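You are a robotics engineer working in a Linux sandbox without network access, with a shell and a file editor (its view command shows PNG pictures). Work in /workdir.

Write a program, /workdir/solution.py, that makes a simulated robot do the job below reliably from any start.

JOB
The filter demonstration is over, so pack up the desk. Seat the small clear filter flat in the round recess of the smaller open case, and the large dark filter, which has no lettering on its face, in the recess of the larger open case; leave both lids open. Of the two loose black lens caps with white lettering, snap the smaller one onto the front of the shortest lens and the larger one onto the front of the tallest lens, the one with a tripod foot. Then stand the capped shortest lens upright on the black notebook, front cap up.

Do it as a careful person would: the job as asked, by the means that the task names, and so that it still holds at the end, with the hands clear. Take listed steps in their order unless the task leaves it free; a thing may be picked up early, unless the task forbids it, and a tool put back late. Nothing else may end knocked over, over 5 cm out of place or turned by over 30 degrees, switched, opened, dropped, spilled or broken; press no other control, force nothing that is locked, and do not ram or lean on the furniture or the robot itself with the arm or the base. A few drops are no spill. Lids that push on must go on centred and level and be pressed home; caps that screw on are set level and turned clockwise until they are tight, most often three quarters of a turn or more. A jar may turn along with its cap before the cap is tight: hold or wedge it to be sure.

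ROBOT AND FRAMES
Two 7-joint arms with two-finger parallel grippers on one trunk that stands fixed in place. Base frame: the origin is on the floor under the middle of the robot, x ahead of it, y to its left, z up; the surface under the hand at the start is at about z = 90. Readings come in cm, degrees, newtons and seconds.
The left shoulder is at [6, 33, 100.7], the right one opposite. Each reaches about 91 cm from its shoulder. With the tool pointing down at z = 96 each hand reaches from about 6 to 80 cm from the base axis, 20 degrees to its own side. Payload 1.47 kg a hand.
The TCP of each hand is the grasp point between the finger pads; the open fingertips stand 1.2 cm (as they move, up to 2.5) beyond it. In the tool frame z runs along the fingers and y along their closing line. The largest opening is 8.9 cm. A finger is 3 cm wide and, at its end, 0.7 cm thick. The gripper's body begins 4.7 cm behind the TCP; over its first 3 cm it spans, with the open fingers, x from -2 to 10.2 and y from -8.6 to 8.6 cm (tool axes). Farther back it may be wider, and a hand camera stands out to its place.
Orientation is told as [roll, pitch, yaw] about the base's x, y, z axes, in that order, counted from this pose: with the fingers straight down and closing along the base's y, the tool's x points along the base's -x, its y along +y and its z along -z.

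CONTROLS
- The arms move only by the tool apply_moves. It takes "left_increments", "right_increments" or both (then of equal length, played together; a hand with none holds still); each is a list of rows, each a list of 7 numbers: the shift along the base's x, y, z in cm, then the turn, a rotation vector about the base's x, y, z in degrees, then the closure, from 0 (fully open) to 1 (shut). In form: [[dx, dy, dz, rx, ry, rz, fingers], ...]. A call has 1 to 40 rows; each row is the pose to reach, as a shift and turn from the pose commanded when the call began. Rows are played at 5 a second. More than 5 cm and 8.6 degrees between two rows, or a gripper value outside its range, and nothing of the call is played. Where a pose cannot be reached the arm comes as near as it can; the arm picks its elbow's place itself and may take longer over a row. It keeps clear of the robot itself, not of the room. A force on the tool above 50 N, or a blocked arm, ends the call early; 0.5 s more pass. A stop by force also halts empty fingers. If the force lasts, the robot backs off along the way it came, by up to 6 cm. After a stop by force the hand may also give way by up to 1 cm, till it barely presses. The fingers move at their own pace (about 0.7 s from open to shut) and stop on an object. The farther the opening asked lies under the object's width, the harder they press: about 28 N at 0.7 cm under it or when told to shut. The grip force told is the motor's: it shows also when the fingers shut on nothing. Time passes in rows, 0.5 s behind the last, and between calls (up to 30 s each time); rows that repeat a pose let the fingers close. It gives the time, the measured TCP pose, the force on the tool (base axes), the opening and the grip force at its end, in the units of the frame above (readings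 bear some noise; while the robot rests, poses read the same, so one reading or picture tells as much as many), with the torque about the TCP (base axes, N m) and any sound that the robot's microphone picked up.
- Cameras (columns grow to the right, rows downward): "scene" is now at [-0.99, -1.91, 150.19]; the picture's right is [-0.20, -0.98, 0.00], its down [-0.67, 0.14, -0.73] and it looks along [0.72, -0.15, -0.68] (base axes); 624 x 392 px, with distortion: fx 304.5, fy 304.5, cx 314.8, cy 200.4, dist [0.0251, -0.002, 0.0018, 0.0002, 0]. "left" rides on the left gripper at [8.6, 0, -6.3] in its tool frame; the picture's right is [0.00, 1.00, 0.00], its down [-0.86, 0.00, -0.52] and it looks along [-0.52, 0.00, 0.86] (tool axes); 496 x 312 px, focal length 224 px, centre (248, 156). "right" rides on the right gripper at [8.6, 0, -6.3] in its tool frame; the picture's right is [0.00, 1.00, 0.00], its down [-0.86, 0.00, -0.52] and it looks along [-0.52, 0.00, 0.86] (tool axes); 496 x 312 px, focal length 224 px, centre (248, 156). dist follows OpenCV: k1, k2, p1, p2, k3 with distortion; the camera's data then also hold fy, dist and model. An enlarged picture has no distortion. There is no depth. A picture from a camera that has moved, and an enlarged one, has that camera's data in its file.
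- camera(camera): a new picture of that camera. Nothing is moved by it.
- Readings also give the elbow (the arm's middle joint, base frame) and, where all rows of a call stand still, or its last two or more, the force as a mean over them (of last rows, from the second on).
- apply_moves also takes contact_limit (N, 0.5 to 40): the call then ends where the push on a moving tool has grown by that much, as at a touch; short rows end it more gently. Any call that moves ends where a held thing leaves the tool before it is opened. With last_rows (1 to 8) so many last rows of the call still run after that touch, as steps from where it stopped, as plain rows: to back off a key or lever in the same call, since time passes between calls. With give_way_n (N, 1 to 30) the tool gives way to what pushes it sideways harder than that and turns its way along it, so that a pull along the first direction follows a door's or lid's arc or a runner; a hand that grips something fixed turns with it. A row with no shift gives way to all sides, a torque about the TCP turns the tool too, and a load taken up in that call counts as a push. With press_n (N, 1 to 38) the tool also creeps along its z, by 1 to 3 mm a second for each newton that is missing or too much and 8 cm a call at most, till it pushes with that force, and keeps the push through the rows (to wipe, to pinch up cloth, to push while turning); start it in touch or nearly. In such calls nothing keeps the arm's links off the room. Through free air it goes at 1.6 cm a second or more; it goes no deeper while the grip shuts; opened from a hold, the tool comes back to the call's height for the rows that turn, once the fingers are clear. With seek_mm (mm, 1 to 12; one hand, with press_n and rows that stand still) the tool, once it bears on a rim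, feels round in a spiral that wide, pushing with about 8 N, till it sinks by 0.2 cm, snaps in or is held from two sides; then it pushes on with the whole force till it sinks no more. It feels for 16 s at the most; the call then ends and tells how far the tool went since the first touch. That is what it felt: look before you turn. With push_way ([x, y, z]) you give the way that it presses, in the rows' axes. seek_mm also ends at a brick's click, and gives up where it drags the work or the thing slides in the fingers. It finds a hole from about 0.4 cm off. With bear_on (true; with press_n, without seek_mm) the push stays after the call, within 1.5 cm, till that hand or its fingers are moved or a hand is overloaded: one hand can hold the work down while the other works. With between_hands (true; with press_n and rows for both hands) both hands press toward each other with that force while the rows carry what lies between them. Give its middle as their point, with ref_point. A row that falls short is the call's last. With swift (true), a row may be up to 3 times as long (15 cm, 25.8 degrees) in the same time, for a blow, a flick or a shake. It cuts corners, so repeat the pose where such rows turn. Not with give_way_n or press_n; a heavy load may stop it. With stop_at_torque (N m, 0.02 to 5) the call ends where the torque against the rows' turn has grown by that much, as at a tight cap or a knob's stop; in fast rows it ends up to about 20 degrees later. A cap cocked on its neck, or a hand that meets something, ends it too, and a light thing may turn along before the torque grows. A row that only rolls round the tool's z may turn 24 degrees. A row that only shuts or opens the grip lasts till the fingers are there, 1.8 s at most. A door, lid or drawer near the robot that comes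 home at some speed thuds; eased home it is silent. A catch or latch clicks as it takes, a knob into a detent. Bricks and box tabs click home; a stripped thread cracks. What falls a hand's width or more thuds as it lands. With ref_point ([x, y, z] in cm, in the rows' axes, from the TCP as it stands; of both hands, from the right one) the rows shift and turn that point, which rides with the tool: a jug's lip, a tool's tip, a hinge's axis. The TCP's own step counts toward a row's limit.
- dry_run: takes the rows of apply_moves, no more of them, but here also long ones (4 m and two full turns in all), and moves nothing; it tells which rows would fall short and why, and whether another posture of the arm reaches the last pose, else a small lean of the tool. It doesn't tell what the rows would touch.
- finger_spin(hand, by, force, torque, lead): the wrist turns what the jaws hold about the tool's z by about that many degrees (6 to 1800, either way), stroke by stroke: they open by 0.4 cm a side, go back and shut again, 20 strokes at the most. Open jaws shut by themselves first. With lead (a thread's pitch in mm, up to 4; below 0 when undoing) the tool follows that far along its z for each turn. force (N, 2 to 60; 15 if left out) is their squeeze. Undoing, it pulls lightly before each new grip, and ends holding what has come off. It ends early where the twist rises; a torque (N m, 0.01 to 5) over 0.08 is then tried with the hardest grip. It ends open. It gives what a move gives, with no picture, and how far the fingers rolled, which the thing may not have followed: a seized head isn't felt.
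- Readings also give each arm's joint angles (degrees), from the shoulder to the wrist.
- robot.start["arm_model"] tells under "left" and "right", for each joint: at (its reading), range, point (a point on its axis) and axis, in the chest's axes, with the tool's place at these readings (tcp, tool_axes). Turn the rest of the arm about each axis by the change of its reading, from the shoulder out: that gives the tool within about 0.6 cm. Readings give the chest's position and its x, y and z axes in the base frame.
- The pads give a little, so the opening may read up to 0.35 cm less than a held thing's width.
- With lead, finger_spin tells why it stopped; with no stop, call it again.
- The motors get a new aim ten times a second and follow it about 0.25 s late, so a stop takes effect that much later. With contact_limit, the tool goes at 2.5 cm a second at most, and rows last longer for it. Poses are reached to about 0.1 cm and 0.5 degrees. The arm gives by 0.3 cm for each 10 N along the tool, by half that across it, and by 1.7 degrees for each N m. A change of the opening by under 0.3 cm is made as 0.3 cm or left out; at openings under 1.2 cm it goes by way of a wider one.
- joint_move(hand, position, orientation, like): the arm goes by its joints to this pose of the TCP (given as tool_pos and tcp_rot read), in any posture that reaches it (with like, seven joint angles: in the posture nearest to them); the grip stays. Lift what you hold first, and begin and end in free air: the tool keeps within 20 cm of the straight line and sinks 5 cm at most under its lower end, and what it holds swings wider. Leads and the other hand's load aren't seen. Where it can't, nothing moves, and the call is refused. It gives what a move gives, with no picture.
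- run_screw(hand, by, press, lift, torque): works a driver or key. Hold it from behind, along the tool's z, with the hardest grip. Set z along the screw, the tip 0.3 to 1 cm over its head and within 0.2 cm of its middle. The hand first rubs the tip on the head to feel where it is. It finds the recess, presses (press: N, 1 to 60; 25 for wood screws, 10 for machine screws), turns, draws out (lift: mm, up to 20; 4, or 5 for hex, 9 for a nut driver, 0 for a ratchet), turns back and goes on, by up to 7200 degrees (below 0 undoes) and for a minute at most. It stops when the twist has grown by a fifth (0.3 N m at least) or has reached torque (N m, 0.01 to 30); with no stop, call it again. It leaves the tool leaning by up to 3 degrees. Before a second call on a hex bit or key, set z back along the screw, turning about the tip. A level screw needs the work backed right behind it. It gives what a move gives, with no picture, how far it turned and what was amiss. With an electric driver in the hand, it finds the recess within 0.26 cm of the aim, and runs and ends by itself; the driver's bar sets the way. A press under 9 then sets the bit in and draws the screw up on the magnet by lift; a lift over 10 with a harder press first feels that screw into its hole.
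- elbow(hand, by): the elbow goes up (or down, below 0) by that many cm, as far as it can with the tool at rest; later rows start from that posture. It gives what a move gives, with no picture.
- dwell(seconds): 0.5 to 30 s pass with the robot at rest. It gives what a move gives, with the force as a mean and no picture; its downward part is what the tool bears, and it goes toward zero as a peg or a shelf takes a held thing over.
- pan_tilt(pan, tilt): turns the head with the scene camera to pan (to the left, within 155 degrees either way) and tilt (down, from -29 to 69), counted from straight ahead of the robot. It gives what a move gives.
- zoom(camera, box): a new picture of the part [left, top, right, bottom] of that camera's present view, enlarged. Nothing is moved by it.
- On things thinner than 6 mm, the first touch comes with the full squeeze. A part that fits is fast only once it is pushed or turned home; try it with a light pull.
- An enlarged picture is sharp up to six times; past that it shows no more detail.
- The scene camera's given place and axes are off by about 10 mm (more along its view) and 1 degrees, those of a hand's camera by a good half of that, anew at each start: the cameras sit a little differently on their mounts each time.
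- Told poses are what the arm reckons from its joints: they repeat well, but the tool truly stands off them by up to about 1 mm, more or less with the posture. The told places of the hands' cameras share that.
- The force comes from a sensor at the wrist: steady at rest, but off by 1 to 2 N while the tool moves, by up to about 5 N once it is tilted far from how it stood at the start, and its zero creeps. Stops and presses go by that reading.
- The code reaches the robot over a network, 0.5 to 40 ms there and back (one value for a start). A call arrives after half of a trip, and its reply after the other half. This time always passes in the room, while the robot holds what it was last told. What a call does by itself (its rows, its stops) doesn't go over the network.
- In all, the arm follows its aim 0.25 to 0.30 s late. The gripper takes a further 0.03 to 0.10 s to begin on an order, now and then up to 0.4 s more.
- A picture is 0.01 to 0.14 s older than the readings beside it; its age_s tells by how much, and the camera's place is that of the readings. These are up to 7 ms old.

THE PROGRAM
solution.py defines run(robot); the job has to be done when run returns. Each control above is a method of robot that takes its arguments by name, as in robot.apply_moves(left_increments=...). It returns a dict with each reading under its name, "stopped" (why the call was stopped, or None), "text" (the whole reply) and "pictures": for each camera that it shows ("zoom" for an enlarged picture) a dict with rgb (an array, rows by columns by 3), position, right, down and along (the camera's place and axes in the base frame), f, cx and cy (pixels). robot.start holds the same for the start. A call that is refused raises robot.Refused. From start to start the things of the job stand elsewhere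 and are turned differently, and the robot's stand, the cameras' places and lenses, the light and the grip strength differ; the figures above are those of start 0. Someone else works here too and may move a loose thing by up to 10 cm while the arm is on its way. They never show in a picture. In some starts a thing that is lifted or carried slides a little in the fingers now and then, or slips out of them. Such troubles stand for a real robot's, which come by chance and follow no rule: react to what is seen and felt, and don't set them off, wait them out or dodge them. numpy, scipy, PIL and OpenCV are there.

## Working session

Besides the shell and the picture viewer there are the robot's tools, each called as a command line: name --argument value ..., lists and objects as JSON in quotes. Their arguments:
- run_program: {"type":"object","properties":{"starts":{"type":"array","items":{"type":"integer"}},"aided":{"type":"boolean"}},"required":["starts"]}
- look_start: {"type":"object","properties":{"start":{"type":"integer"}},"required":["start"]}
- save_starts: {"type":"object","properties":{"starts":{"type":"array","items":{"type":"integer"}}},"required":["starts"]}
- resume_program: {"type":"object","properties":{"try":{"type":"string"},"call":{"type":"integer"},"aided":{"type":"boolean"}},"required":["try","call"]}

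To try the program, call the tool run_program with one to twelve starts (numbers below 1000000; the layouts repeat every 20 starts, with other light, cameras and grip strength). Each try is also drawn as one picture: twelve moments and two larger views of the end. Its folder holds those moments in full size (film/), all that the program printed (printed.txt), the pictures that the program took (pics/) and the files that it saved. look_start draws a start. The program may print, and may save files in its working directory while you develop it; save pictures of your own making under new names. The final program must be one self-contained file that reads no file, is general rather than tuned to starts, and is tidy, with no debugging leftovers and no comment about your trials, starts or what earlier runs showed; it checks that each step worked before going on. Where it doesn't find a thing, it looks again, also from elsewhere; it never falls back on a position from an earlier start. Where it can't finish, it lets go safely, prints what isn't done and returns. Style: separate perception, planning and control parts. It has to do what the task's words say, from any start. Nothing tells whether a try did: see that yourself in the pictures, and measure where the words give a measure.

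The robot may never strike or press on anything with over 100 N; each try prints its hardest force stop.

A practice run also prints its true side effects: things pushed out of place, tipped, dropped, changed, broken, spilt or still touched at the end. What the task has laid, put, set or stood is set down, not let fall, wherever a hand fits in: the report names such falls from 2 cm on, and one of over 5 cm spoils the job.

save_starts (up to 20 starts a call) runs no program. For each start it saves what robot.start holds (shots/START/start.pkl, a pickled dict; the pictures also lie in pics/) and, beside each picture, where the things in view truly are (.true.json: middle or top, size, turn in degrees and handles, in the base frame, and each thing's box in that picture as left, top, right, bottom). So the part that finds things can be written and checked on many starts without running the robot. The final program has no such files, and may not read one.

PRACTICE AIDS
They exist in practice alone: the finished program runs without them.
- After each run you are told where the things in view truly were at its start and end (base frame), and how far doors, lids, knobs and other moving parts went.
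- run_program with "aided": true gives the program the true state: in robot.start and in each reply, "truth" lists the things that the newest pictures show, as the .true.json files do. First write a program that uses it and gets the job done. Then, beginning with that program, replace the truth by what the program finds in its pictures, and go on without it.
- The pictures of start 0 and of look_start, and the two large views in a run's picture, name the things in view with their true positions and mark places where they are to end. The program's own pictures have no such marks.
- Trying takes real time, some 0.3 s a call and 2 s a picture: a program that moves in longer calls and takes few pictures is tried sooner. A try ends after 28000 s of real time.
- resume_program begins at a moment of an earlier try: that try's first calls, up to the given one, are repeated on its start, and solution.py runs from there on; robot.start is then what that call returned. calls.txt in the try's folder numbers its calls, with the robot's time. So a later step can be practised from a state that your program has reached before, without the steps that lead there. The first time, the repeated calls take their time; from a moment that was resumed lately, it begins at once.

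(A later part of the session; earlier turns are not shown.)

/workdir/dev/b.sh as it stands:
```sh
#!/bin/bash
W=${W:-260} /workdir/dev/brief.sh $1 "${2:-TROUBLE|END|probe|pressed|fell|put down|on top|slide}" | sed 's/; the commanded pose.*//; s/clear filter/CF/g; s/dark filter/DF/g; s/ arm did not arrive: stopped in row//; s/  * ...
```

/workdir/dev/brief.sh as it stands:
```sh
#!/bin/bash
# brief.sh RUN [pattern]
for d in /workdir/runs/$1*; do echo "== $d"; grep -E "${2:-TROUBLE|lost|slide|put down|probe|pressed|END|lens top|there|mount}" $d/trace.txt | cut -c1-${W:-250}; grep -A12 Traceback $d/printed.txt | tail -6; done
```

run_program --starts '[1130,1131,1132,1133,1134,1135,1136,1137,1138,1139]' --aided true

```text
start 1130: the program ran to its end; ended at 937 s after 596 calls; force stops 0; side effects: none; picture: runs/070_start1130/film.png
truly, at the start (base frame, cm): 58mm UV filter middle [33.0, 0.8, 90.3], turned -57.0 degrees; 58mm UV filter case top [57.1, 13.2, 90.3], turned -34.0 degrees; 77mm polarizing filter middle [34.0, -8.0, 90.2], turned -90.0 degrees; 77mm polarizing filter case top [49.0, -8.0, 90.3], turned 90.0 degrees; standard prime lens middle [43.0, -21.0, 93.6], turned -90.0 degrees; telephoto zoom lens middle [47.0, 20.0, 101.5], turned -90.0 degrees; standard prime rear cap middle [43.0, -21.0, 90.7], turned -90.0 degrees; notebook middle [46.9, -39.2, 90.6], turned 168.0 degrees; telephoto lens focus ring middle [47.0, 20.0, 107.3], turned to 0.0 degrees (shut 0.0, open 110.0); telephoto lens zoom ring middle [47.0, 20.0, 102.5], turned to 0.0 degrees (shut 0.0, open 80.0); tripod collar middle [47.0, 18.6, 97.2], turned to 0.0 degrees (shut 0.0, open 90.0); standard lens focus ring middle [43.0, -21.0, 94.9],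 turned to 0.0 degrees (shut 0.0, open 110.0); standard prime front cap middle [32.0, -24.0, 90.4], turned -90.0 degrees; 77mm polarizer ring middle [34.0, -8.0, 90.6], turned to -0.0 degrees (shut 0.0, open 360.0); telephoto zoom front cap middle [33.0, 20.0, 90.4], turned -90.0 degrees; telephoto zoom rear cap middle [47.0, 20.0, 90.7], turned -90.0 degrees
truly, at the end (base frame, cm): 58mm UV filter middle [59.9, 13.2, 90.7], turned 27.0 degrees; 58mm UV filter case top [60.0, 13.2, 90.3], turned -34.0 degrees; 77mm polarizing filter middle [49.0, -8.0, 90.5], turned -102.0 degrees; 77mm polarizing filter case top [49.0, -8.0, 90.3], turned 90.0 degrees; standard prime lens middle [46.4, -39.0, 94.9], turned -86.0 degrees; telephoto zoom lens middle [47.1, 20.0, 101.5], turned -90.0 degrees; standard prime rear cap middle [46.4, -39.0, 92.0], turned -86.0 degrees; notebook middle [46.9, -39.2, 90.6], turned 168.0 degrees
truly, parts that move: telephoto lens focus ring turns from 0 (shut) to 110 (open) degrees: 0 at the start, 0 to 0 on the way, 0 at the end; telephoto lens zoom ring turns from 0 (shut) to 80 (open) degrees: 0 at the start, 0 to 0 on the way, 0 at the end; tripod collar turns from 0 (shut) to 90 (open) degrees: 0 at the start, 0 to 0 on the way, 0 at the end; standard lens focus ring turns from 0 (shut) to 110 (open) degrees: 0 at the start, 0 to 0 on the way, 0 at the end; 77mm polarizer ring turns from 0 (shut) to 360 (open) degrees: -0 at the start, -1.1 to -0 on the way, -1 at the end; 77mm polarizing filter case lid turns from 0 (shut) to 175 (open) degrees: 175 at the start, 175 to 175 on the way, 175 at the end; wide lens focus ring turns from 0 (shut) to 110 (open) degrees: 0 at the start, 0 to 0 on the way, 0 at the end; 58mm UV filter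 case lid turns from 0 (shut) to 175 (open) degrees: 175 at the start, 175 to 175 on the way, 175 at the end
cpu 21 pics 92

start 1131: the program ran to its end; ended at 1145 s after 718 calls; force stops 0; side effects: none; picture: runs/070_start1131/film.png
truly, at the start (base frame, cm): 58mm UV filter middle [42.2, -8.2, 90.3], turned -135.0 degrees; 58mm UV filter case top [40.3, 7.6, 90.3], turned 36.0 degrees; 77mm polarizing filter middle [44.0, -8.0, 90.9], turned -90.0 degrees; 77mm polarizing filter case top [59.0, -8.0, 90.3], turned 90.0 degrees; standard prime lens middle [53.0, -21.0, 93.6], turned -90.0 degrees; telephoto zoom lens middle [57.0, 20.0, 101.5], turned -90.0 degrees; standard prime rear cap middle [53.0, -21.0, 90.7], turned -90.0 degrees; notebook middle [57.0, -38.0, 90.6], turned -90.0 degrees; telephoto lens focus ring middle [57.0, 20.0, 107.3], turned to 0.0 degrees (shut 0.0, open 110.0); standard lens focus ring middle [53.0, -21.0, 94.9], turned to 0.0 degrees (shut 0.0, open 110.0); 77mm polarizer ring middle [44.0, -8.0, 91.3], turned to -0.0 degrees (shut 0.0, open 360.0); 58mm UV filter case middle [40.3, 7.6, 90.4], turned 36.0 degrees; standard prime front cap middle [42.0, -24.0, 90.4], turned -90.0 degrees; telephoto lens zoom ring middle [57.0, 20.0, 102.5], turned to 0.0 degrees (shut 0.0, open 80.0); 58mm UV filter case lid middle [44.9, 1.2, 90.5], turned to 175.0 degrees (shut 0.0, open 175.0); telephoto zoom front cap middle [43.0, 20.0, 90.4], turned -90.0 degrees
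truly, at the end (base frame, cm): 58mm UV filter middle [40.1, 7.6, 90.7], turned -82.0 degrees; 58mm UV filter case top [40.2, 7.5, 90.3], turned 36.0 degrees; 77mm polarizing filter middle [59.0, -8.0, 90.5], turned -106.0 degrees; 77mm polarizing filter case top [59.1, -8.0, 90.3], turned 91.0 degrees; standard prime lens middle [57.2, -38.1, 94.9], turned -90.0 degrees; telephoto zoom lens middle [57.1, 20.0, 101.5], turned -90.0 degrees; standard prime rear cap middle [57.2, -38.1, 92.0], turned -90.0 degrees; notebook middle [57.0, -38.0, 90.6], turned -90.0 degrees
truly, parts that move: telephoto lens focus ring turns from 0 (shut) to 110 (open) degrees: 0 at the start, 0 to 0 on the way, 0 at the end; standard lens focus ring turns from 0 (shut) to 110 (open) degrees: 0 at the start, 0 to 0.1 on the way, 0.1 at the end; 77mm polarizer ring turns from 0 (shut) to 360 (open) degrees: -0 at the start, -0 to 2.1 on the way, 2.1 at the end; telephoto lens zoom ring turns from 0 (shut) to 80 (open) degrees: 0 at the start, 0 to 0 on the way, 0 at the end; 58mm UV filter case lid turns from 0 (shut) to 175 (open) degrees: 175 at the start, 175 to 175 on the way, 175 at the end; tripod collar turns from 0 (shut) to 90 (open) degrees: 0 at the start, 0 to 0 on the way, 0 at the end; 77mm polarizing filter case lid turns from 0 (shut) to 175 (open) degrees: 175 at the start, 175 to 175 on the way, 175 at the end; 58mm neutral density filter case lid turns from 0 (shut) to 175 (open) degrees: -0 at the start, -0 to -0 on the way, -0 at the end
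cpu 20 pics 114

start 1132: the program ran to its end; ended at 1103 s after 708 calls; force stops 0; side effects: none; picture: runs/070_start1132/film.png
truly, at the start (base frame, cm): 58mm UV filter middle [48.7, -1.8, 90.3], turned -75.0 degrees; 58mm UV filter case top [42.2, 7.9, 90.3], turned 84.0 degrees; 77mm polarizing filter middle [49.0, -8.0, 90.6], turned -90.0 degrees; 77mm polarizing filter case top [64.0, -8.0, 90.3], turned 90.0 degrees; standard prime lens middle [58.0, -21.0, 93.6], turned -90.0 degrees; telephoto zoom lens middle [62.0, 20.0, 101.5], turned -90.0 degrees; standard prime rear cap middle [58.0, -21.0, 90.7], turned -90.0 degrees; notebook middle [62.0, -38.0, 90.6], turned -90.0 degrees; telephoto lens focus ring middle [62.0, 20.0, 107.3], turned to 0.0 degrees (shut 0.0, open 110.0); telephoto lens zoom ring middle [62.0, 20.0, 102.5], turned to 0.0 degrees (shut 0.0, open 80.0); 58mm UV filter case middle [42.2, 7.9, 90.4], turned 84.0 degrees; telephoto zoom front cap middle [48.0, 20.0, 90.4], turned -90.0 degrees; 77mm polarizer ring middle [49.0, -8.0, 91.0], turned to 0.0 degrees (shut 0.0, open 360.0); standard prime front cap middle [47.0, -24.0, 90.4], turned -90.0 degrees; 58mm UV filter case lid middle [50.0, 7.1, 90.5], turned to 175.0 degrees (shut 0.0, open 175.0); standard lens focus ring middle [58.0, -21.0, 94.9], turned to 0.0 degrees (shut 0.0, open 110.0)
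truly, at the end (base frame, cm): 58mm UV filter middle [42.3, 7.9, 90.7], turned -71.0 degrees; 58mm UV filter case top [42.2, 7.9, 90.3], turned 84.0 degrees; 77mm polarizing filter middle [64.1, -7.7, 90.5], turned -177.0 degrees; 77mm polarizing filter case top [64.2, -7.7, 90.3], turned 89.0 degrees; standard prime lens middle [62.3, -38.2, 94.9], turned -88.0 degrees; telephoto zoom lens middle [62.0, 20.0, 101.5], turned -90.0 degrees; standard prime rear cap middle [62.3, -38.2, 92.0], turned -88.0 degrees; notebook middle [62.0, -38.0, 90.6], turned -90.0 degrees
truly, parts that move: telephoto lens focus ring turns from 0 (shut) to 110 (open) degrees: 0 at the start, 0 to 0 on the way, 0 at the end; telephoto lens zoom ring turns from 0 (shut) to 80 (open) degrees: 0 at the start, 0 to 0 on the way, 0 at the end; 77mm polarizer ring turns from 0 (shut) to 360 (open) degrees: 0 at the start, 0 to 0.6 on the way, 0.6 at the end; 58mm UV filter case lid turns from 0 (shut) to 175 (open) degrees: 175 at the start, 175 to 175 on the way, 175 at the end; standard lens focus ring turns from 0 (shut) to 110 (open) degrees: 0 at the start, 0 to 0 on the way, 0 at the end; tripod collar turns from 0 (shut) to 90 (open) degrees: 0 at the start, 0 to 0 on the way, 0 at the end; 77mm polarizing filter case lid turns from 0 (shut) to 175 (open) degrees: 175 at the start, 175 to 175 on the way, 175 at the end; telephoto zoom focus switch slides from 0 (shut) to 4 (open) mm: 0 at the start, 0 to 0 on the way, 0 at the end
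cpu 19 pics 105

start 1133: the program ran to its end; ended at 1133 s after 710 calls; force stops 0; side effects: none; picture: runs/070_start1133/film.png
truly, at the start (base frame, cm): 58mm UV filter middle [36.7, 8.2, 90.3], turned 56.0 degrees; 58mm UV filter case top [55.4, 24.2, 90.3], turned -98.0 degrees; 77mm polarizing filter middle [39.2, 6.9, 90.9], turned -90.0 degrees; 77mm polarizing filter case top [54.0, 7.0, 90.3], turned 90.0 degrees; standard prime lens middle [48.0, -6.0, 93.6], turned -90.0 degrees; telephoto zoom lens middle [52.0, 35.0, 101.5], turned -90.0 degrees; standard prime rear cap middle [48.0, -6.0, 90.7], turned -90.0 degrees; notebook middle [52.4, -24.1, 90.6], turned 17.0 degrees; telephoto lens focus ring middle [52.0, 35.0, 107.3], turned to 0.0 degrees (shut 0.0, open 110.0); standard lens focus ring middle [48.0, -6.0, 94.9], turned to 0.0 degrees (shut 0.0, open 110.0); telephoto lens zoom ring middle [52.0, 35.0, 102.5], turned to 0.0 degrees (shut 0.0, open 80.0); standard prime front cap middle [37.0, -9.0, 90.4], turned -90.0 degrees; tripod collar middle [52.0, 33.6, 97.2], turned to 0.0 degrees (shut 0.0, open 90.0); telephoto zoom front cap middle [38.0, 35.0, 90.4], turned -90.0 degrees; 77mm polarizer ring middle [39.2, 6.9, 91.3], turned to -0.0 degrees (shut 0.0, open 360.0); 58mm UV filter case lid middle [47.6, 25.3, 90.5], turned to 175.0 degrees (shut 0.0, open 175.0)
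truly, at the end (base frame, cm): 58mm UV filter middle [57.1, 20.6, 90.7], turned 83.0 degrees; 58mm UV filter case top [57.1, 20.5, 90.3], turned -98.0 degrees; 77mm polarizing filter middle [54.1, 7.2, 90.5], turned -62.0 degrees; 77mm polarizing filter case top [54.1, 7.1, 90.3], turned 89.0 degrees; standard prime lens middle [52.9, -24.0, 94.9], turned -92.0 degrees; telephoto zoom lens middle [52.1, 34.9, 101.5], turned -90.0 degrees; standard prime rear cap middle [52.9, -24.0, 92.0], turned -92.0 degrees; notebook middle [52.4, -24.1, 90.6], turned 17.0 degrees
truly, parts that move: telephoto lens focus ring turns from 0 (shut) to 110 (open) degrees: 0 at the start, 0 to 0 on the way, 0 at the end; standard lens focus ring turns from 0 (shut) to 110 (open) degrees: 0 at the start, 0 to 0 on the way, 0 at the end; telephoto lens zoom ring turns from 0 (shut) to 80 (open) degrees: 0 at the start, 0 to 0 on the way, 0 at the end; tripod collar turns from 0 (shut) to 90 (open) degrees: 0 at the start, 0 to 0 on the way, 0 at the end; 77mm polarizer ring turns from 0 (shut) to 360 (open) degrees: -0 at the start, -0.1 to -0 on the way, 0 at the end; 58mm UV filter case lid turns from 0 (shut) to 175 (open) degrees: 175 at the start, 175 to 175 on the way, 175 at the end; 77mm polarizing filter case lid turns from 0 (shut) to 175 (open) degrees: 175 at the start, 175 to 175 on the way, 175 at the end; 58mm neutral density filter case lid turns from 0 (shut) to 175 (open) degrees: -0 at the start, -0 to -0 on the way, -0 at the end
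cpu 22 pics 112

start 1134: the program ran to its end; ended at 810 s after 525 calls; force stops 0; side effects: none; picture: runs/070_start1134/film.png
truly, at the start (base frame, cm): 58mm UV filter middle [28.5, 3.8, 90.3], turned 115.0 degrees; 58mm UV filter case top [66.1, 9.7, 90.3], turned 48.0 degrees; 77mm polarizing filter middle [34.0, -13.0, 90.2], turned -90.0 degrees; 77mm polarizing filter case top [49.0, -13.0, 90.3], turned 90.0 degrees; standard prime lens middle [43.0, -26.0, 93.6], turned -90.0 degrees; telephoto zoom lens middle [47.0, 15.0, 101.5], turned -90.0 degrees; standard prime rear cap middle [43.0, -26.0, 90.7], turned -90.0 degrees; notebook middle [47.0, -43.0, 90.6], turned -90.0 degrees; telephoto lens focus ring middle [47.0, 15.0, 107.3], turned to 0.0 degrees (shut 0.0, open 110.0); standard lens focus ring middle [43.0, -26.0, 94.9], turned to 0.0 degrees (shut 0.0, open 110.0); telephoto lens zoom ring middle [47.0, 15.0, 102.5], turned to 0.0 degrees (shut 0.0, open 80.0); standard prime front cap middle [32.0, -29.0, 90.4], turned -90.0 degrees; tripod collar middle [47.0, 13.6, 97.2], turned to 0.0 degrees (shut 0.0, open 90.0); 77mm polarizer ring middle [34.0, -13.0, 90.6], turned to -0.0 degrees (shut 0.0, open 360.0); telephoto zoom front cap middle [33.0, 15.0, 90.4], turned -90.0 degrees; 77mm polarizing filter case middle [49.0, -13.0, 90.4], turned 90.0 degrees
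truly, at the end (base frame, cm): 58mm UV filter middle [66.3, 9.8, 90.7], turned 116.0 degrees; 58mm UV filter case top [66.2, 9.7, 90.3], turned 48.0 degrees; 77mm polarizing filter middle [48.9, -12.8, 90.5], turned -89.0 degrees; 77mm polarizing filter case top [49.0, -12.9, 90.3], turned 90.0 degrees; standard prime lens middle [47.2, -43.2, 94.9], turned -94.0 degrees; telephoto zoom lens middle [47.2, 15.0, 101.5], turned -90.0 degrees; standard prime rear cap middle [47.2, -43.2, 92.0], turned -94.0 degrees; notebook middle [47.0, -43.0, 90.6], turned -90.0 degrees
truly, parts that move: telephoto lens focus ring turns from 0 (shut) to 110 (open) degrees: 0 at the start, 0 to 0 on the way, 0 at the end; standard lens focus ring turns from 0 (shut) to 110 (open) degrees: 0 at the start, 0 to 0 on the way, 0 at the end; telephoto lens zoom ring turns from 0 (shut) to 80 (open) degrees: 0 at the start, 0 to 0 on the way, 0 at the end; tripod collar turns from 0 (shut) to 90 (open) degrees: 0 at the start, 0 to 0 on the way, 0 at the end; 77mm polarizer ring turns from 0 (shut) to 360 (open) degrees: -0 at the start, -0 to 0.1 on the way, 0.1 at the end; 58mm neutral density filter case lid turns from 0 (shut) to 175 (open) degrees: -0 at the start, -0 to -0 on the way, -0 at the end; 77mm polarizing filter case lid turns from 0 (shut) to 175 (open) degrees: 175 at the start, 175 to 175 on the way, 175 at the end; 58mm UV filter case lid turns from 0 (shut) to 175 (open) degrees: 175 at the start, 175 to 175 on the way, 175 at the end
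cpu 14 pics 74

start 1135: the program ran to its end; ended at 984 s after 633 calls; force stops 0; side effects: none; picture: runs/070_start1135/film.png
truly, at the start (base frame, cm): 58mm UV filter middle [35.6, 24.3, 90.3], turned 82.0 degrees; 58mm UV filter case top [36.3, 14.8, 90.7], turned -10.0 degrees; 77mm polarizing filter middle [33.9, 6.9, 90.9], turned -90.0 degrees; 77mm polarizing filter case top [49.0, 7.0, 90.3], turned 90.0 degrees; standard prime lens middle [43.0, -6.0, 93.6], turned -90.0 degrees; telephoto zoom lens middle [47.0, 35.0, 101.5], turned -90.0 degrees; standard prime rear cap middle [43.0, -6.0, 90.7], turned -90.0 degrees; notebook middle [45.2, -24.5, 90.6], turned 84.0 degrees; standard lens focus ring middle [43.0, -6.0, 94.9], turned to 0.0 degrees (shut 0.0, open 110.0); standard prime front cap middle [32.0, -9.0, 90.4], turned -90.0 degrees; telephoto lens focus ring middle [47.0, 35.0, 107.3], turned to 0.0 degrees (shut 0.0, open 110.0); 77mm polarizer ring middle [34.0, 6.9, 91.3], turned to -0.0 degrees (shut 0.0, open 360.0); 58mm UV filter case lid middle [34.9, 7.0, 90.2], turned to 175.0 degrees (shut 0.0, open 175.0); telephoto lens zoom ring middle [47.0, 35.0, 102.5], turned to 0.0 degrees (shut 0.0, open 80.0); 58mm UV filter case middle [36.3, 14.8, 90.7], turned -10.0 degrees; 77mm polarizing filter case middle [49.0, 7.0, 90.4], turned 90.0 degrees
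truly, at the end (base frame, cm): 58mm UV filter middle [34.8, 15.4, 90.7], turned 39.0 degrees; 58mm UV filter case top [34.8, 15.3, 90.3], turned -8.0 degrees; 77mm polarizing filter middle [49.0, 7.0, 90.5], turned -81.0 degrees; 77mm polarizing filter case top [49.1, 7.0, 90.3], turned 90.0 degrees; standard prime lens middle [45.3, -24.3, 94.9], turned -94.0 degrees; telephoto zoom lens middle [46.9, 35.0, 101.5], turned -90.0 degrees; standard prime rear cap middle [45.3, -24.3, 92.0], turned -94.0 degrees; notebook middle [45.2, -24.5, 90.6], turned 84.0 degrees
truly, parts that move: standard lens focus ring turns from 0 (shut) to 110 (open) degrees: 0 at the start, 0 to 0 on the way, 0 at the end; telephoto lens focus ring turns from 0 (shut) to 110 (open) degrees: 0 at the start, 0 to 0 on the way, 0 at the end; 77mm polarizer ring turns from 0 (shut) to 360 (open) degrees: -0 at the start, -29.5 to -0 on the way, -29.5 at the end; 58mm UV filter case lid turns from 0 (shut) to 175 (open) degrees: 175 at the start, 175 to 175 on the way, 175 at the end; telephoto lens zoom ring turns from 0 (shut) to 80 (open) degrees: 0 at the start, 0 to 0 on the way, 0 at the end; tripod collar turns from 0 (shut) to 90 (open) degrees: 0 at the start, 0 to 0 on the way, 0 at the end; wide lens focus ring turns from 0 (shut) to 110 (open) degrees: 0 at the start, 0 to 0 on the way, 0 at the end; 77mm polarizing filter case lid turns from 0 (shut) to 175 (open) degrees: 175 at the start, 175 to 175 on the way, 175 at the end
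cpu 20 pics 94

start 1136: the program ran to its end; ended at 1046 s after 646 calls; force stops 0; side effects: none; picture: runs/070_start1136/film.png
truly, at the start (base frame, cm): 58mm UV filter middle [36.8, -8.5, 90.3], turned 44.0 degrees; 58mm UV filter case top [62.5, 2.9, 90.7], turned -16.0 degrees; 77mm polarizing filter middle [39.2, -8.0, 90.9], turned -89.0 degrees; 77mm polarizing filter case top [54.0, -8.1, 90.9], turned 90.0 degrees; standard prime lens middle [48.0, -21.0, 93.6], turned -90.0 degrees; telephoto zoom lens middle [52.0, 20.0, 101.5], turned -90.0 degrees; standard prime rear cap middle [48.0, -21.0, 90.7], turned -90.0 degrees; notebook middle [52.0, -38.0, 90.6], turned -90.0 degrees; telephoto lens focus ring middle [52.0, 20.0, 107.3], turned to 0.0 degrees (shut 0.0, open 110.0); telephoto lens zoom ring middle [52.0, 20.0, 102.5], turned to 0.0 degrees (shut 0.0, open 80.0); tripod collar middle [52.0, 18.6, 97.2], turned to 0.0 degrees (shut 0.0, open 90.0); telephoto zoom front cap middle [38.0, 20.0, 90.4], turned -90.0 degrees; telephoto zoom rear cap middle [52.0, 20.0, 90.7], turned -90.0 degrees; 77mm polarizer ring middle [39.2, -8.0, 91.3], turned to 0.0 degrees (shut 0.0, open 360.0); standard lens focus ring middle [48.0, -21.0, 94.9], turned to 0.0 degrees (shut 0.0, open 110.0); standard prime front cap middle [37.0, -24.0, 90.4], turned -90.0 degrees
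truly, at the end (base frame, cm): 58mm UV filter middle [62.6, 6.0, 90.7], turned 45.0 degrees; 58mm UV filter case top [62.6, 5.9, 90.3], turned -15.0 degrees; 77mm polarizing filter middle [53.8, -12.1, 90.5], turned -111.0 degrees; 77mm polarizing filter case top [53.9, -12.1, 90.3], turned 89.0 degrees; standard prime lens middle [52.1, -37.8, 94.9], turned -92.0 degrees; telephoto zoom lens middle [52.2, 20.0, 101.5], turned -90.0 degrees; standard prime rear cap middle [52.1, -37.8, 92.0], turned -92.0 degrees; notebook middle [52.0, -38.0, 90.6], turned -90.0 degrees
truly, parts that move: telephoto lens focus ring turns from 0 (shut) to 110 (open) degrees: 0 at the start, 0 to 0 on the way, 0 at the end; telephoto lens zoom ring turns from 0 (shut) to 80 (open) degrees: 0 at the start, 0 to 0 on the way, 0 at the end; tripod collar turns from 0 (shut) to 90 (open) degrees: 0 at the start, 0 to 0 on the way, 0 at the end; 77mm polarizer ring turns from 0 (shut) to 360 (open) degrees: 0 at the start, -0.1 to 0.1 on the way, 0 at the end; standard lens focus ring turns from 0 (shut) to 110 (open) degrees: 0 at the start, 0 to 0 on the way, 0 at the end; 58mm UV filter case lid turns from 0 (shut) to 175 (open) degrees: 175 at the start, 174.9 to 175 on the way, 175 at the end; 77mm polarizing filter case lid turns from 0 (shut) to 175 (open) degrees: 175 at the start, 175 to 175 on the way, 175 at the end; 58mm neutral density filter case lid turns from 0 (shut) to 175 (open) degrees: -0 at the start, -0 to -0 on the way, -0 at the end
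cpu 31 pics 96

start 1137: the program ran to its end; ended at 769 s after 511 calls; force stops 0; side effects: none; picture: runs/070_start1137/film.png
truly, at the start (base frame, cm): 58mm UV filter middle [45.8, -3.6, 90.3], turned 108.0 degrees; 58mm UV filter case top [60.2, 2.2, 90.3], turned -146.0 degrees; 77mm polarizing filter middle [39.0, -8.0, 90.2], turned -90.0 degrees; 77mm polarizing filter case top [54.0, -8.0, 90.3], turned 90.0 degrees; standard prime lens middle [48.0, -21.0, 93.6], turned -90.0 degrees; telephoto zoom lens middle [52.0, 20.0, 101.5], turned -90.0 degrees; standard prime rear cap middle [48.0, -21.0, 90.7], turned -90.0 degrees; notebook middle [52.0, -38.0, 90.6], turned -90.0 degrees; telephoto lens focus ring middle [52.0, 20.0, 107.3], turned to 0.0 degrees (shut 0.0, open 110.0); telephoto lens zoom ring middle [52.0, 20.0, 102.5], turned to 0.0 degrees (shut 0.0, open 80.0); tripod collar middle [52.0, 18.6, 97.2], turned to 0.0 degrees (shut 0.0, open 90.0); telephoto zoom front cap middle [38.0, 20.0, 90.4], turned -90.0 degrees; 77mm polarizer ring middle [39.0, -8.0, 90.6], turned to -0.0 degrees (shut 0.0, open 360.0); standard lens focus ring middle [48.0, -21.0, 94.9], turned to 0.0 degrees (shut 0.0, open 110.0); standard prime front cap middle [37.0, -24.0, 90.4], turned -90.0 degrees; telephoto zoom rear cap middle [52.0, 20.0, 90.7], turned -90.0 degrees
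truly, at the end (base frame, cm): 58mm UV filter middle [60.3, 2.3, 90.7], turned 66.0 degrees; 58mm UV filter case top [60.3, 2.3, 90.3], turned -146.0 degrees; 77mm polarizing filter middle [54.0, -8.0, 90.5], turned -90.0 degrees; 77mm polarizing filter case top [54.0, -8.0, 90.3], turned 90.0 degrees; standard prime lens middle [52.2, -37.6, 94.9], turned -92.0 degrees; telephoto zoom lens middle [52.1, 20.0, 101.5], turned -90.0 degrees; standard prime rear cap middle [52.2, -37.6, 92.0], turned -92.0 degrees; notebook middle [52.0, -38.0, 90.6], turned -90.0 degrees
truly, parts that move: telephoto lens focus ring turns from 0 (shut) to 110 (open) degrees: 0 at the start, 0 to 0 on the way, 0 at the end; telephoto lens zoom ring turns from 0 (shut) to 80 (open) degrees: 0 at the start, 0 to 0 on the way, 0 at the end; tripod collar turns from 0 (shut) to 90 (open) degrees: 0 at the start, 0 to 0 on the way, 0 at the end; 77mm polarizer ring turns from 0 (shut) to 360 (open) degrees: -0 at the start, -0.3 to -0 on the way, -0.3 at the end; standard lens focus ring turns from 0 (shut) to 110 (open) degrees: 0 at the start, 0 to 0 on the way, 0 at the end; 58mm UV filter case lid turns from 0 (shut) to 175 (open) degrees: 175 at the start, 175 to 175 on the way, 175 at the end; 77mm polarizing filter case lid turns from 0 (shut) to 175 (open) degrees: 175 at the start, 175 to 175 on the way, 175 at the end; 58mm polarizing filter case lid turns from 0 (shut) to 175 (open) degrees: -0 at the start, -0 to -0 on the way, -0 at the end
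cpu 14 pics 74

start 1138: the program ran to its end; ended at 2412 s after 1445 calls; force stops 0; side effects: none; picture: runs/070_start1138/film.png
truly, at the start (base frame, cm): 58mm UV filter middle [42.0, 0.7, 90.3], turned -147.0 degrees; 58mm UV filter case top [64.4, -5.5, 90.3], turned -176.0 degrees; 77mm polarizing filter middle [39.0, -13.0, 90.2], turned -90.0 degrees; 77mm polarizing filter case top [54.0, -12.8, 90.6], turned 91.0 degrees; standard prime lens middle [48.0, -26.0, 93.6], turned -90.0 degrees; telephoto zoom lens middle [52.0, 15.0, 101.5], turned -90.0 degrees; standard prime rear cap middle [48.0, -26.0, 90.7], turned -90.0 degrees; notebook middle [52.0, -43.0, 90.6], turned -90.0 degrees; telephoto lens focus ring middle [52.0, 15.0, 107.3], turned to 0.0 degrees (shut 0.0, open 110.0); telephoto lens zoom ring middle [52.0, 15.0, 102.5], turned to 0.0 degrees (shut 0.0, open 80.0); tripod collar middle [52.0, 13.6, 97.2], turned to 0.0 degrees (shut 0.0, open 90.0); standard lens focus ring middle [48.0, -26.0, 94.9], turned to 0.0 degrees (shut 0.0, open 110.0); telephoto zoom front cap middle [38.0, 15.0, 90.4], turned -90.0 degrees; 77mm polarizer ring middle [39.0, -13.0, 90.6], turned to -0.0 degrees (shut 0.0, open 360.0); standard prime front cap middle [37.0, -29.0, 90.4], turned -90.0 degrees; telephoto zoom rear cap middle [52.0, 15.0, 90.7], turned -90.0 degrees
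truly, at the end (base frame, cm): 58mm UV filter middle [66.1, -2.4, 90.7], turned -100.0 degrees; 58mm UV filter case top [66.0, -2.4, 90.3], turned -175.0 degrees; 77mm polarizing filter middle [52.3, -16.3, 90.5], turned -81.0 degrees; 77mm polarizing filter case top [52.4, -16.4, 90.3], turned 91.0 degrees; standard prime lens middle [52.4, -43.4, 94.9], turned -91.0 degrees; telephoto zoom lens middle [52.0, 15.0, 101.5], turned -90.0 degrees; standard prime rear cap middle [52.4, -43.4, 92.0], turned -91.0 degrees; notebook middle [52.0, -43.0, 90.6], turned -90.0 degrees
truly, parts that move: telephoto lens focus ring turns from 0 (shut) to 110 (open) degrees: 0 at the start, 0 to 0 on the way, 0 at the end; telephoto lens zoom ring turns from 0 (shut) to 80 (open) degrees: 0 at the start, 0 to 0 on the way, 0 at the end; tripod collar turns from 0 (shut) to 90 (open) degrees: 0 at the start, 0 to 0 on the way, 0 at the end; standard lens focus ring turns from 0 (shut) to 110 (open) degrees: 0 at the start, 0 to 0.1 on the way, 0.1 at the end; 77mm polarizer ring turns from 0 (shut) to 360 (open) degrees: -0 at the start, -0 to 0.4 on the way, 0.4 at the end; 77mm polarizing filter case lid turns from 0 (shut) to 175 (open) degrees: 175 at the start, 162 to 175 on the way, 175 at the end; 58mm UV filter case lid turns from 0 (shut) to 175 (open) degrees: 175 at the start, 175 to 175 on the way, 175 at the end; 58mm neutral density filter case lid turns from 0 (shut) to 175 (open) degrees: -0 at the start, -0 to -0 on the way, -0 at the end
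cpu 60 pics 246

start 1139: the program ran to its end; ended at 905 s after 585 calls; force stops 0; side effects: none; picture: runs/070_start1139/film.png
truly, at the start (base frame, cm): 58mm UV filter middle [33.3, -1.3, 90.3], turned 156.0 degrees; 58mm UV filter case top [62.1, 4.4, 90.7], turned -55.0 degrees; 77mm polarizing filter middle [34.0, -8.0, 90.5], turned -90.0 degrees; 77mm polarizing filter case top [48.7, -8.4, 90.7], turned 92.0 degrees; standard prime lens middle [43.0, -21.0, 93.6], turned -90.0 degrees; telephoto zoom lens middle [47.0, 20.0, 101.5], turned -90.0 degrees; standard prime rear cap middle [43.0, -21.0, 90.7], turned -90.0 degrees; notebook middle [47.0, -38.0, 90.6], turned -90.0 degrees; telephoto lens focus ring middle [47.0, 20.0, 107.3], turned to 0.0 degrees (shut 0.0, open 110.0); telephoto lens zoom ring middle [47.0, 20.0, 102.5], turned to 0.0 degrees (shut 0.0, open 80.0); tripod collar middle [47.0, 18.6, 97.2], turned to 0.0 degrees (shut 0.0, open 90.0); telephoto zoom front cap middle [33.0, 20.0, 90.4], turned -90.0 degrees; telephoto zoom rear cap middle [47.0, 20.0, 90.7], turned -90.0 degrees; 77mm polarizer ring middle [34.0, -8.0, 90.9], turned to 0.0 degrees (shut 0.0, open 360.0); 58mm UV filter case lid middle [55.7, -0.2, 90.2], turned to 175.0 degrees (shut 0.0, open 175.0); 77mm polarizing filter case middle [48.7, -8.4, 90.7], turned 92.0 degrees
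truly, at the end (base frame, cm): 58mm UV filter middle [63.4, 8.3, 90.7], turned -144.0 degrees; 58mm UV filter case top [63.4, 8.3, 90.3], turned -52.0 degrees; 77mm polarizing filter middle [48.8, -8.4, 90.5], turned -113.0 degrees; 77mm polarizing filter case top [48.8, -8.4, 90.3], turned 91.0 degrees; standard prime lens middle [47.2, -38.2, 94.9], turned -85.0 degrees; telephoto zoom lens middle [47.1, 20.0, 101.5], turned -90.0 degrees; standard prime rear cap middle [47.2, -38.2, 92.0], turned -85.0 degrees; notebook middle [47.0, -38.0, 90.6], turned -90.0 degrees
truly, parts that move: telephoto lens focus ring turns from 0 (shut) to 110 (open) degrees: 0 at the start, 0 to 0 on the way, 0 at the end; telephoto lens zoom ring turns from 0 (shut) to 80 (open) degrees: 0 at the start, 0 to 0 on the way, 0 at the end; tripod collar turns from 0 (shut) to 90 (open) degrees: 0 at the start, 0 to 0 on the way, 0 at the end; 77mm polarizer ring turns from 0 (shut) to 360 (open) degrees: 0 at the start, -1.8 to 0 on the way, -1.8 at the end; 58mm UV filter case lid turns from 0 (shut) to 175 (open) degrees: 175 at the start, 175 to 175 on the way, 175 at the end; standard lens focus ring turns from 0 (shut) to 110 (open) degrees: 0 at the start, 0 to 0 on the way, 0 at the end; wide lens focus ring turns from 0 (shut) to 110 (open) degrees: 0 at the start, 0 to 0 on the way, 0 at the end; 77mm polarizing filter case lid turns from 0 (shut) to 175 (open) degrees: 175 at the start, 175 to 175 on the way, 175 at the end
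cpu 20 pics 88
```

```bash
cd /workdir; W=200 dev/b.sh 070 'TROUBLE|END|fell|slide|on top|double' | sed 's/^END.*small cap: /END sc/; s/| short lens.*//' | cut -c1-170
```

```text
== 070_start1130
245s #33 slide small case [57.1 13.2 t0 z90.0 y-34.0] [3. 0. 0.] [0. 0. 0.] left (merit 4.40 yaw 159 lean 15)
369s #47 TROUBLE the fingers did not get down beside the CF
END sc[0. 0. 2.9] t0/0 z[97.4, 98.2] | large cap: [ 0. 0. 10.8] t0/0 z[112.0, 112.7] |
== 070_start1131
492s #56 TROUBLE the right hand lost what it held
493s #56 fell DF [62.3 -15.0 t7 z90.0 y-96.0] [57.1 -8.7 90. ] [57.1 -8.7 96.1]
511s #59 on top DF [62.3 -15.0 t7 z90.0 y-96.0] large case [ 61.52207647 -13.93754185 90.37654949]
888s #93 TROUBLE the left hand lost what it held
889s #93 fell large cap [56.8 19.7 t5 z111.6 y-82.0] [56.9 20.1 90. ] [ 56.9 20.1 117.4]
904s #96 on top large cap [56.8 19.7 t5 z111.6 y-82.0] tall lens [ 56.80438015 19.74135623 111.98512878]
END sc[0. 0. 2.9] t0/0 z[97.4, 98.2] | large cap: [ 0. 0. 10.8] t0/0 z[112.0, 112.7] |
== 070_start1132
433s #50 TROUBLE the fingers did not get down beside the DF
499s #60 TROUBLE the fingers did not get down beside the DF
549s #67 double spare lens [62.3 20.2 90. ]
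658s #71 TROUBLE the DF did not lie flat in its recess
END sc[0. 0. 2.9] t0/0 z[97.4, 98.2] | large cap: [ 0. 0. 10.8] t0/0 z[112.0, 112.7] |
== 070_start1133
296s #39 slide small case [55.4 24.2 t0 z90.0 y-98.0] [ 1.6 -3.9 0. ] [0. 0. 0.] left (merit 2.61 yaw 120 lean 30)
640s #69 TROUBLE the right hand lost what it held
642s #69 fell small cap [42.2 -9.8 t2 z90.0 y153.0] [46.7 -7.6 90. ] [ 46.7 -7.6 101.7]
658s #72 on top small cap [42.2 -9.8 t0 z90.0 y154.0] short lens None
746s #83 TROUBLE the left hand lost what it held
747s #83 fell small cap [47.9 -5.6 t1 z96.2 y160.0] [48.2 -5.8 90. ] [48.2 -5.8 99.2]
775s #86 on top small cap [47.9 -5.6 t0 z96.2 y160.0] short lens [47.96687403 -5.68029704 95.97766576]
END sc[0. 0. 2.9] t0/0 z[97.4, 98.2] | large cap: [ 0. 0. 10.8] t0/0 z[112.0, 112.7] | sh
== 070_start1134
END sc[0. 0. 2.9] t0/0 z[97.4, 98.2] | large cap: [ 0. 0. 10.8] t0/0 z[112.0, 112.7] | sh
== 070_start1135
210s #29 TROUBLE neither hand can take the DF
228s #32 TROUBLE neither hand can take the DF
272s #36 TROUBLE the fingers missed the DF
302s #39 TROUBLE neither hand can take the DF
319s #42 TROUBLE neither hand can take the DF
END sc[0. 0. 2.9] t0/0 z[97.4, 98.2] | large cap: [ 0. 0. 10.8] t0/0 z[112.0, 112.7] |
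== 070_start1136
326s #43 slide large case [54.0 -8.1 t5 z90.0 y90.0] [-0. -4.2 0. ] [0. 0. 0.] right (merit 4.40 yaw 207 lean 0)
385s #50 slide small case [62.5 3.0 t5 z90.0 y-16.0] [0. 3. 0.] [0. 0.1 0. ] left (merit 4.10 yaw 152 lean 0)
END sc[0. 0. 2.9] t0/0 z[97.4, 98.2] | large cap: [ 0. 0. 10.8] t0/0 z[112.0, 112.7] |
== 070_start1137
END sc[0. 0. 2.9] t0/0 z[97.4, 98.2] | large cap: [ 0. 0. 10.8] t0/0 z[112.0, 112.7] | sh
== 070_start1138
239s #35 double spare lens [51.5 16. 90. ]
249s #37 slide large case [54.0 -12.8 t4 z90.0 y91.0] [-1.6 -3.9 0. ] [0. 0. 0.] right (merit 4.29 yaw 223 lean 0)
286s #39 double spare lens [51.6 15.1 90. ]
315s #44 slide small case [64.5 -5.4 t0 z90.0 y-176.0] [2.1 2.1 0. ] [0.1 0. 0. ] right (merit 3.70 yaw 275 lean 0)
438s #58 TROUBLE the right hand lost what it held
439s #58 fell CF [60.6 -3.7 t8 z89.9 y-92.0] [64.9 -5.1 90. ] [64.9 -5. 96.4]
457s #61 on top CF [60.6 -3.7 t8 z89.9 y-92.0] small case None
464s #62 double spare lens [51.6 15.2 90. ]
504s #67 TROUBLE the fingers missed the CF
524s #70 on top CF [60.5 -3.4 t8 z90.0 y-88.0] small case None
752s #90 TROUBLE the right hand lost what it held
753s #90 fell CF [65.0 -4.6 t4 z90.4 y-44.0] [65.2 -4.9 90. ] [65.2 -4.9 96.3]
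771s #93 on top CF [65.0 -4.6 t4 z90.4 y-44.0] small case None
808s #97 TROUBLE the fingers missed the CF
828s #100 on top CF [65.3 -4.9 t4 z90.4 y-43.0] small case None
860s #104 TROUBLE the fingers missed the CF
881s #107 on top CF [65.7 -5.2 t4 z90.4 y-43.0] small case None
887s #108 double spare lens [51.6 15.1 90. ]
915s #111 TROUBLE the fingers missed the CF
936s #114 on top CF [65.8 -5.1 t4 z90.5 y-44.0] small case None
942s #115 double spare lens [51.6 15.3 90. ]
969s #118 TROUBLE the fingers missed the CF
990s #121 on top CF [66.3 -5.3 t4 z90.5 y-42.0] small case [66.25909482 -5.30155437 90.57196823]
1071s #125 TROUBLE the fingers missed the CF
1092s #128 on top CF [56.6 -5.1 t0 z90.0 y-45.0] small case None
1172s #138 double spare lens [51.6 15. 90. ]
1242s #144 TROUBLE the right hand lost what it held
1243s #144 fell CF [65.1 -7.2 t0 z90.7 y7.0] [66.4 -6.6 90. ] [66.7 -5.5 96.4]
1249s #145 double spare lens [51.6 15.1 90. ]
1261s #147 on top CF [65.1 -7.2 t0 z90.7 y7.0] small case [64.98715922 -7.21017476 90.60432256]
1344s #156 slide small case [67.3 -3.6 t0 z90.0 y-173.0] [-1.1 1.1 0. ] [2.1 2. 0. ] right (merit 3.91 yaw 196 lean 0)
1467s #170 TROUBLE the fingers missed the CF
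1575s #183 TROUBLE the fingers missed the CF
1778s #197 TROUBLE the CF did not lie flat in its recess
END sc[0. 0. 2.9] t0/0 z[97.4, 98.2] | large cap: [ 0. 0. 10.8] t0/0 z[112.0, 112.7] | sh
== 070_start1139
295s #42 slide small case [62.1 4.4 t5 z90.0 y-55.0] [1.6 3.9 0. ] [0. 0. 0.] left (merit 4.13 yaw 153 lean 0)
END sc[0. 0. 2.9] t0/0 z[97.4, 98.2] | large cap: [ 0. 0. 10.8] t0/0 z[112.0, 112.7] |
```

```bash
cd /workdir; grep -v -E ' (foot|settled|press|go|yaw) ' runs/070_start1135/trace.txt | awk '$1+0>185 && $1+0<400' | grep -E 'dark filter|TROUBLE|touch|small case' | cut -c1-190
```

```text
200s #27 seen small case 0.76 [36.29 14.85 90.31] 260 
200s #27 seen dark filter 1.00 [33.91  6.91 89.99] 0 
205s #28 recognise dark filter [33.86  6.88 90.5 ] 0.91 1.00
210s #29 recognise dark filter [33.92  6.97 90.53] 1.00 1.00
210s #29 measured dark filter [33.9 6.9 t7 z90.0 y-90.0] (0.01,0.04,90.56 t7.7 s0.94 v1.00) (-0.02,0.21,90.00 t0.0 s0.33 v1.00)
210s #29 TROUBLE neither hand can take the dark filter
217s #30 seen small case 0.77 [36.27 14.85 90.31] 260 
217s #30 seen dark filter 1.00 [33.89  6.91 89.99] 0 
222s #31 recognise dark filter [33.94  6.98 90.56] 1.00 1.00
228s #32 recognise dark filter [33.84  6.87 90.48] 0.89 1.00
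228s #32 measured dark filter [33.9 6.9 t7 z90.0 y-90.0] (0.03,0.05,90.62 t8.0 s0.91 v1.00) (0.01,0.24,90.00 t0.0 s0.23 v1.00)
228s #32 TROUBLE neither hand can take the dark filter
244s #33 seen small case 0.95 [36.41 14.82 90.31] 80 
244s #33 seen dark filter 0.99 [33.96  6.89 89.99] 0 
249s #34 recognise dark filter [33.96  6.83 90.69] 0.94 1.00
255s #35 recognise dark filter [33.96  6.77 90.61] 1.00 1.00
255s #35 measured dark filter [33.9 6.9 t7 z90.0 y-90.0] (0.04,-0.09,90.62 t6.9 s0.94 v1.00) (0.03,-0.33,90.00 t0.0 s0.36 v1.00)
259s #36 confirmed dark filter [33.9 6.9 t7 z90.0 y-90.0] (0.02,-0.11,90.61 t6.9 s1.00 v1.00)
270s #36 gripped dark filter right 7.11 3.3
272s #36 TROUBLE the fingers missed the dark filter
291s #37 seen small case 0.73 [34.76 15.34 90.31] 262 
291s #37 seen dark filter 1.00 [32.95  7.35 89.99] 0 
296s #38 recognise dark filter [33.53  7.3  90.26] 0.50 1.00
302s #39 recognise dark filter [32.84  7.23 90.35] 0.96 1.00
302s #39 measured dark filter [33.0 7.3 t7 z90.0 y-84.0] (-0.05,0.06,90.57 t7.0 s0.96 v1.00) (-0.14,0.29,89.99 t0.0 s0.25 v1.00)
302s #39 TROUBLE neither hand can take the dark filter
308s #40 seen small case 0.72 [34.74 15.35 90.31] 262 
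308s #40 seen dark filter 1.00 [32.96  7.35 89.99] 0 
314s #41 recognise dark filter [32.98  7.41 90.51] 1.00 1.00
319s #42 recognise dark filter [32.94  7.31 90.49] 0.88 1.00
319s #42 measured dark filter [33.0 7.3 t7 z90.0 y-84.0] (-0.02,0.07,90.56 t7.2 s0.94 v1.00) (-0.06,0.26,90.00 t0.0 s0.28 v1.00)
319s #42 TROUBLE neither hand can take the dark filter
335s #43 seen small case 0.95 [34.92 15.36 90.31] 82 
335s #43 seen dark filter 0.98 [33.06  7.36 89.99] 0 
340s #44 recognise dark filter [33.    7.23 90.63] 0.90 1.00
346s #45 recognise dark filter [33.02  7.18 90.61] 0.99 1.00
346s #45 measured dark filter [33.0 7.3 t7 z90.0 y-84.0] (-0.00,-0.09,90.60 t6.4 s0.91 v1.00) (0.04,-0.17,90.00 t0.0 s0.46 v1.00)
350s #46 confirmed dark filter [33.0 7.3 t7 z90.0 y-84.0] (-0.01,-0.09,90.60 t6.4 s1.00 v1.00)
359s #46 gripped dark filter right 7.92 22.8
374s #46 put down dark filter [56.9 -4.8 t0 z90.0 y-88.0] [57.  -4.8 90. ] -0.15
390s #47 seen small case 0.79 [34.81 15.29 90.31] 262 
390s #47 seen dark filter 1.00 [56.94 -4.66 89.99] 0 
396s #48 recognise dark filter [56.94 -4.71 89.86] 1.00 1.00
```

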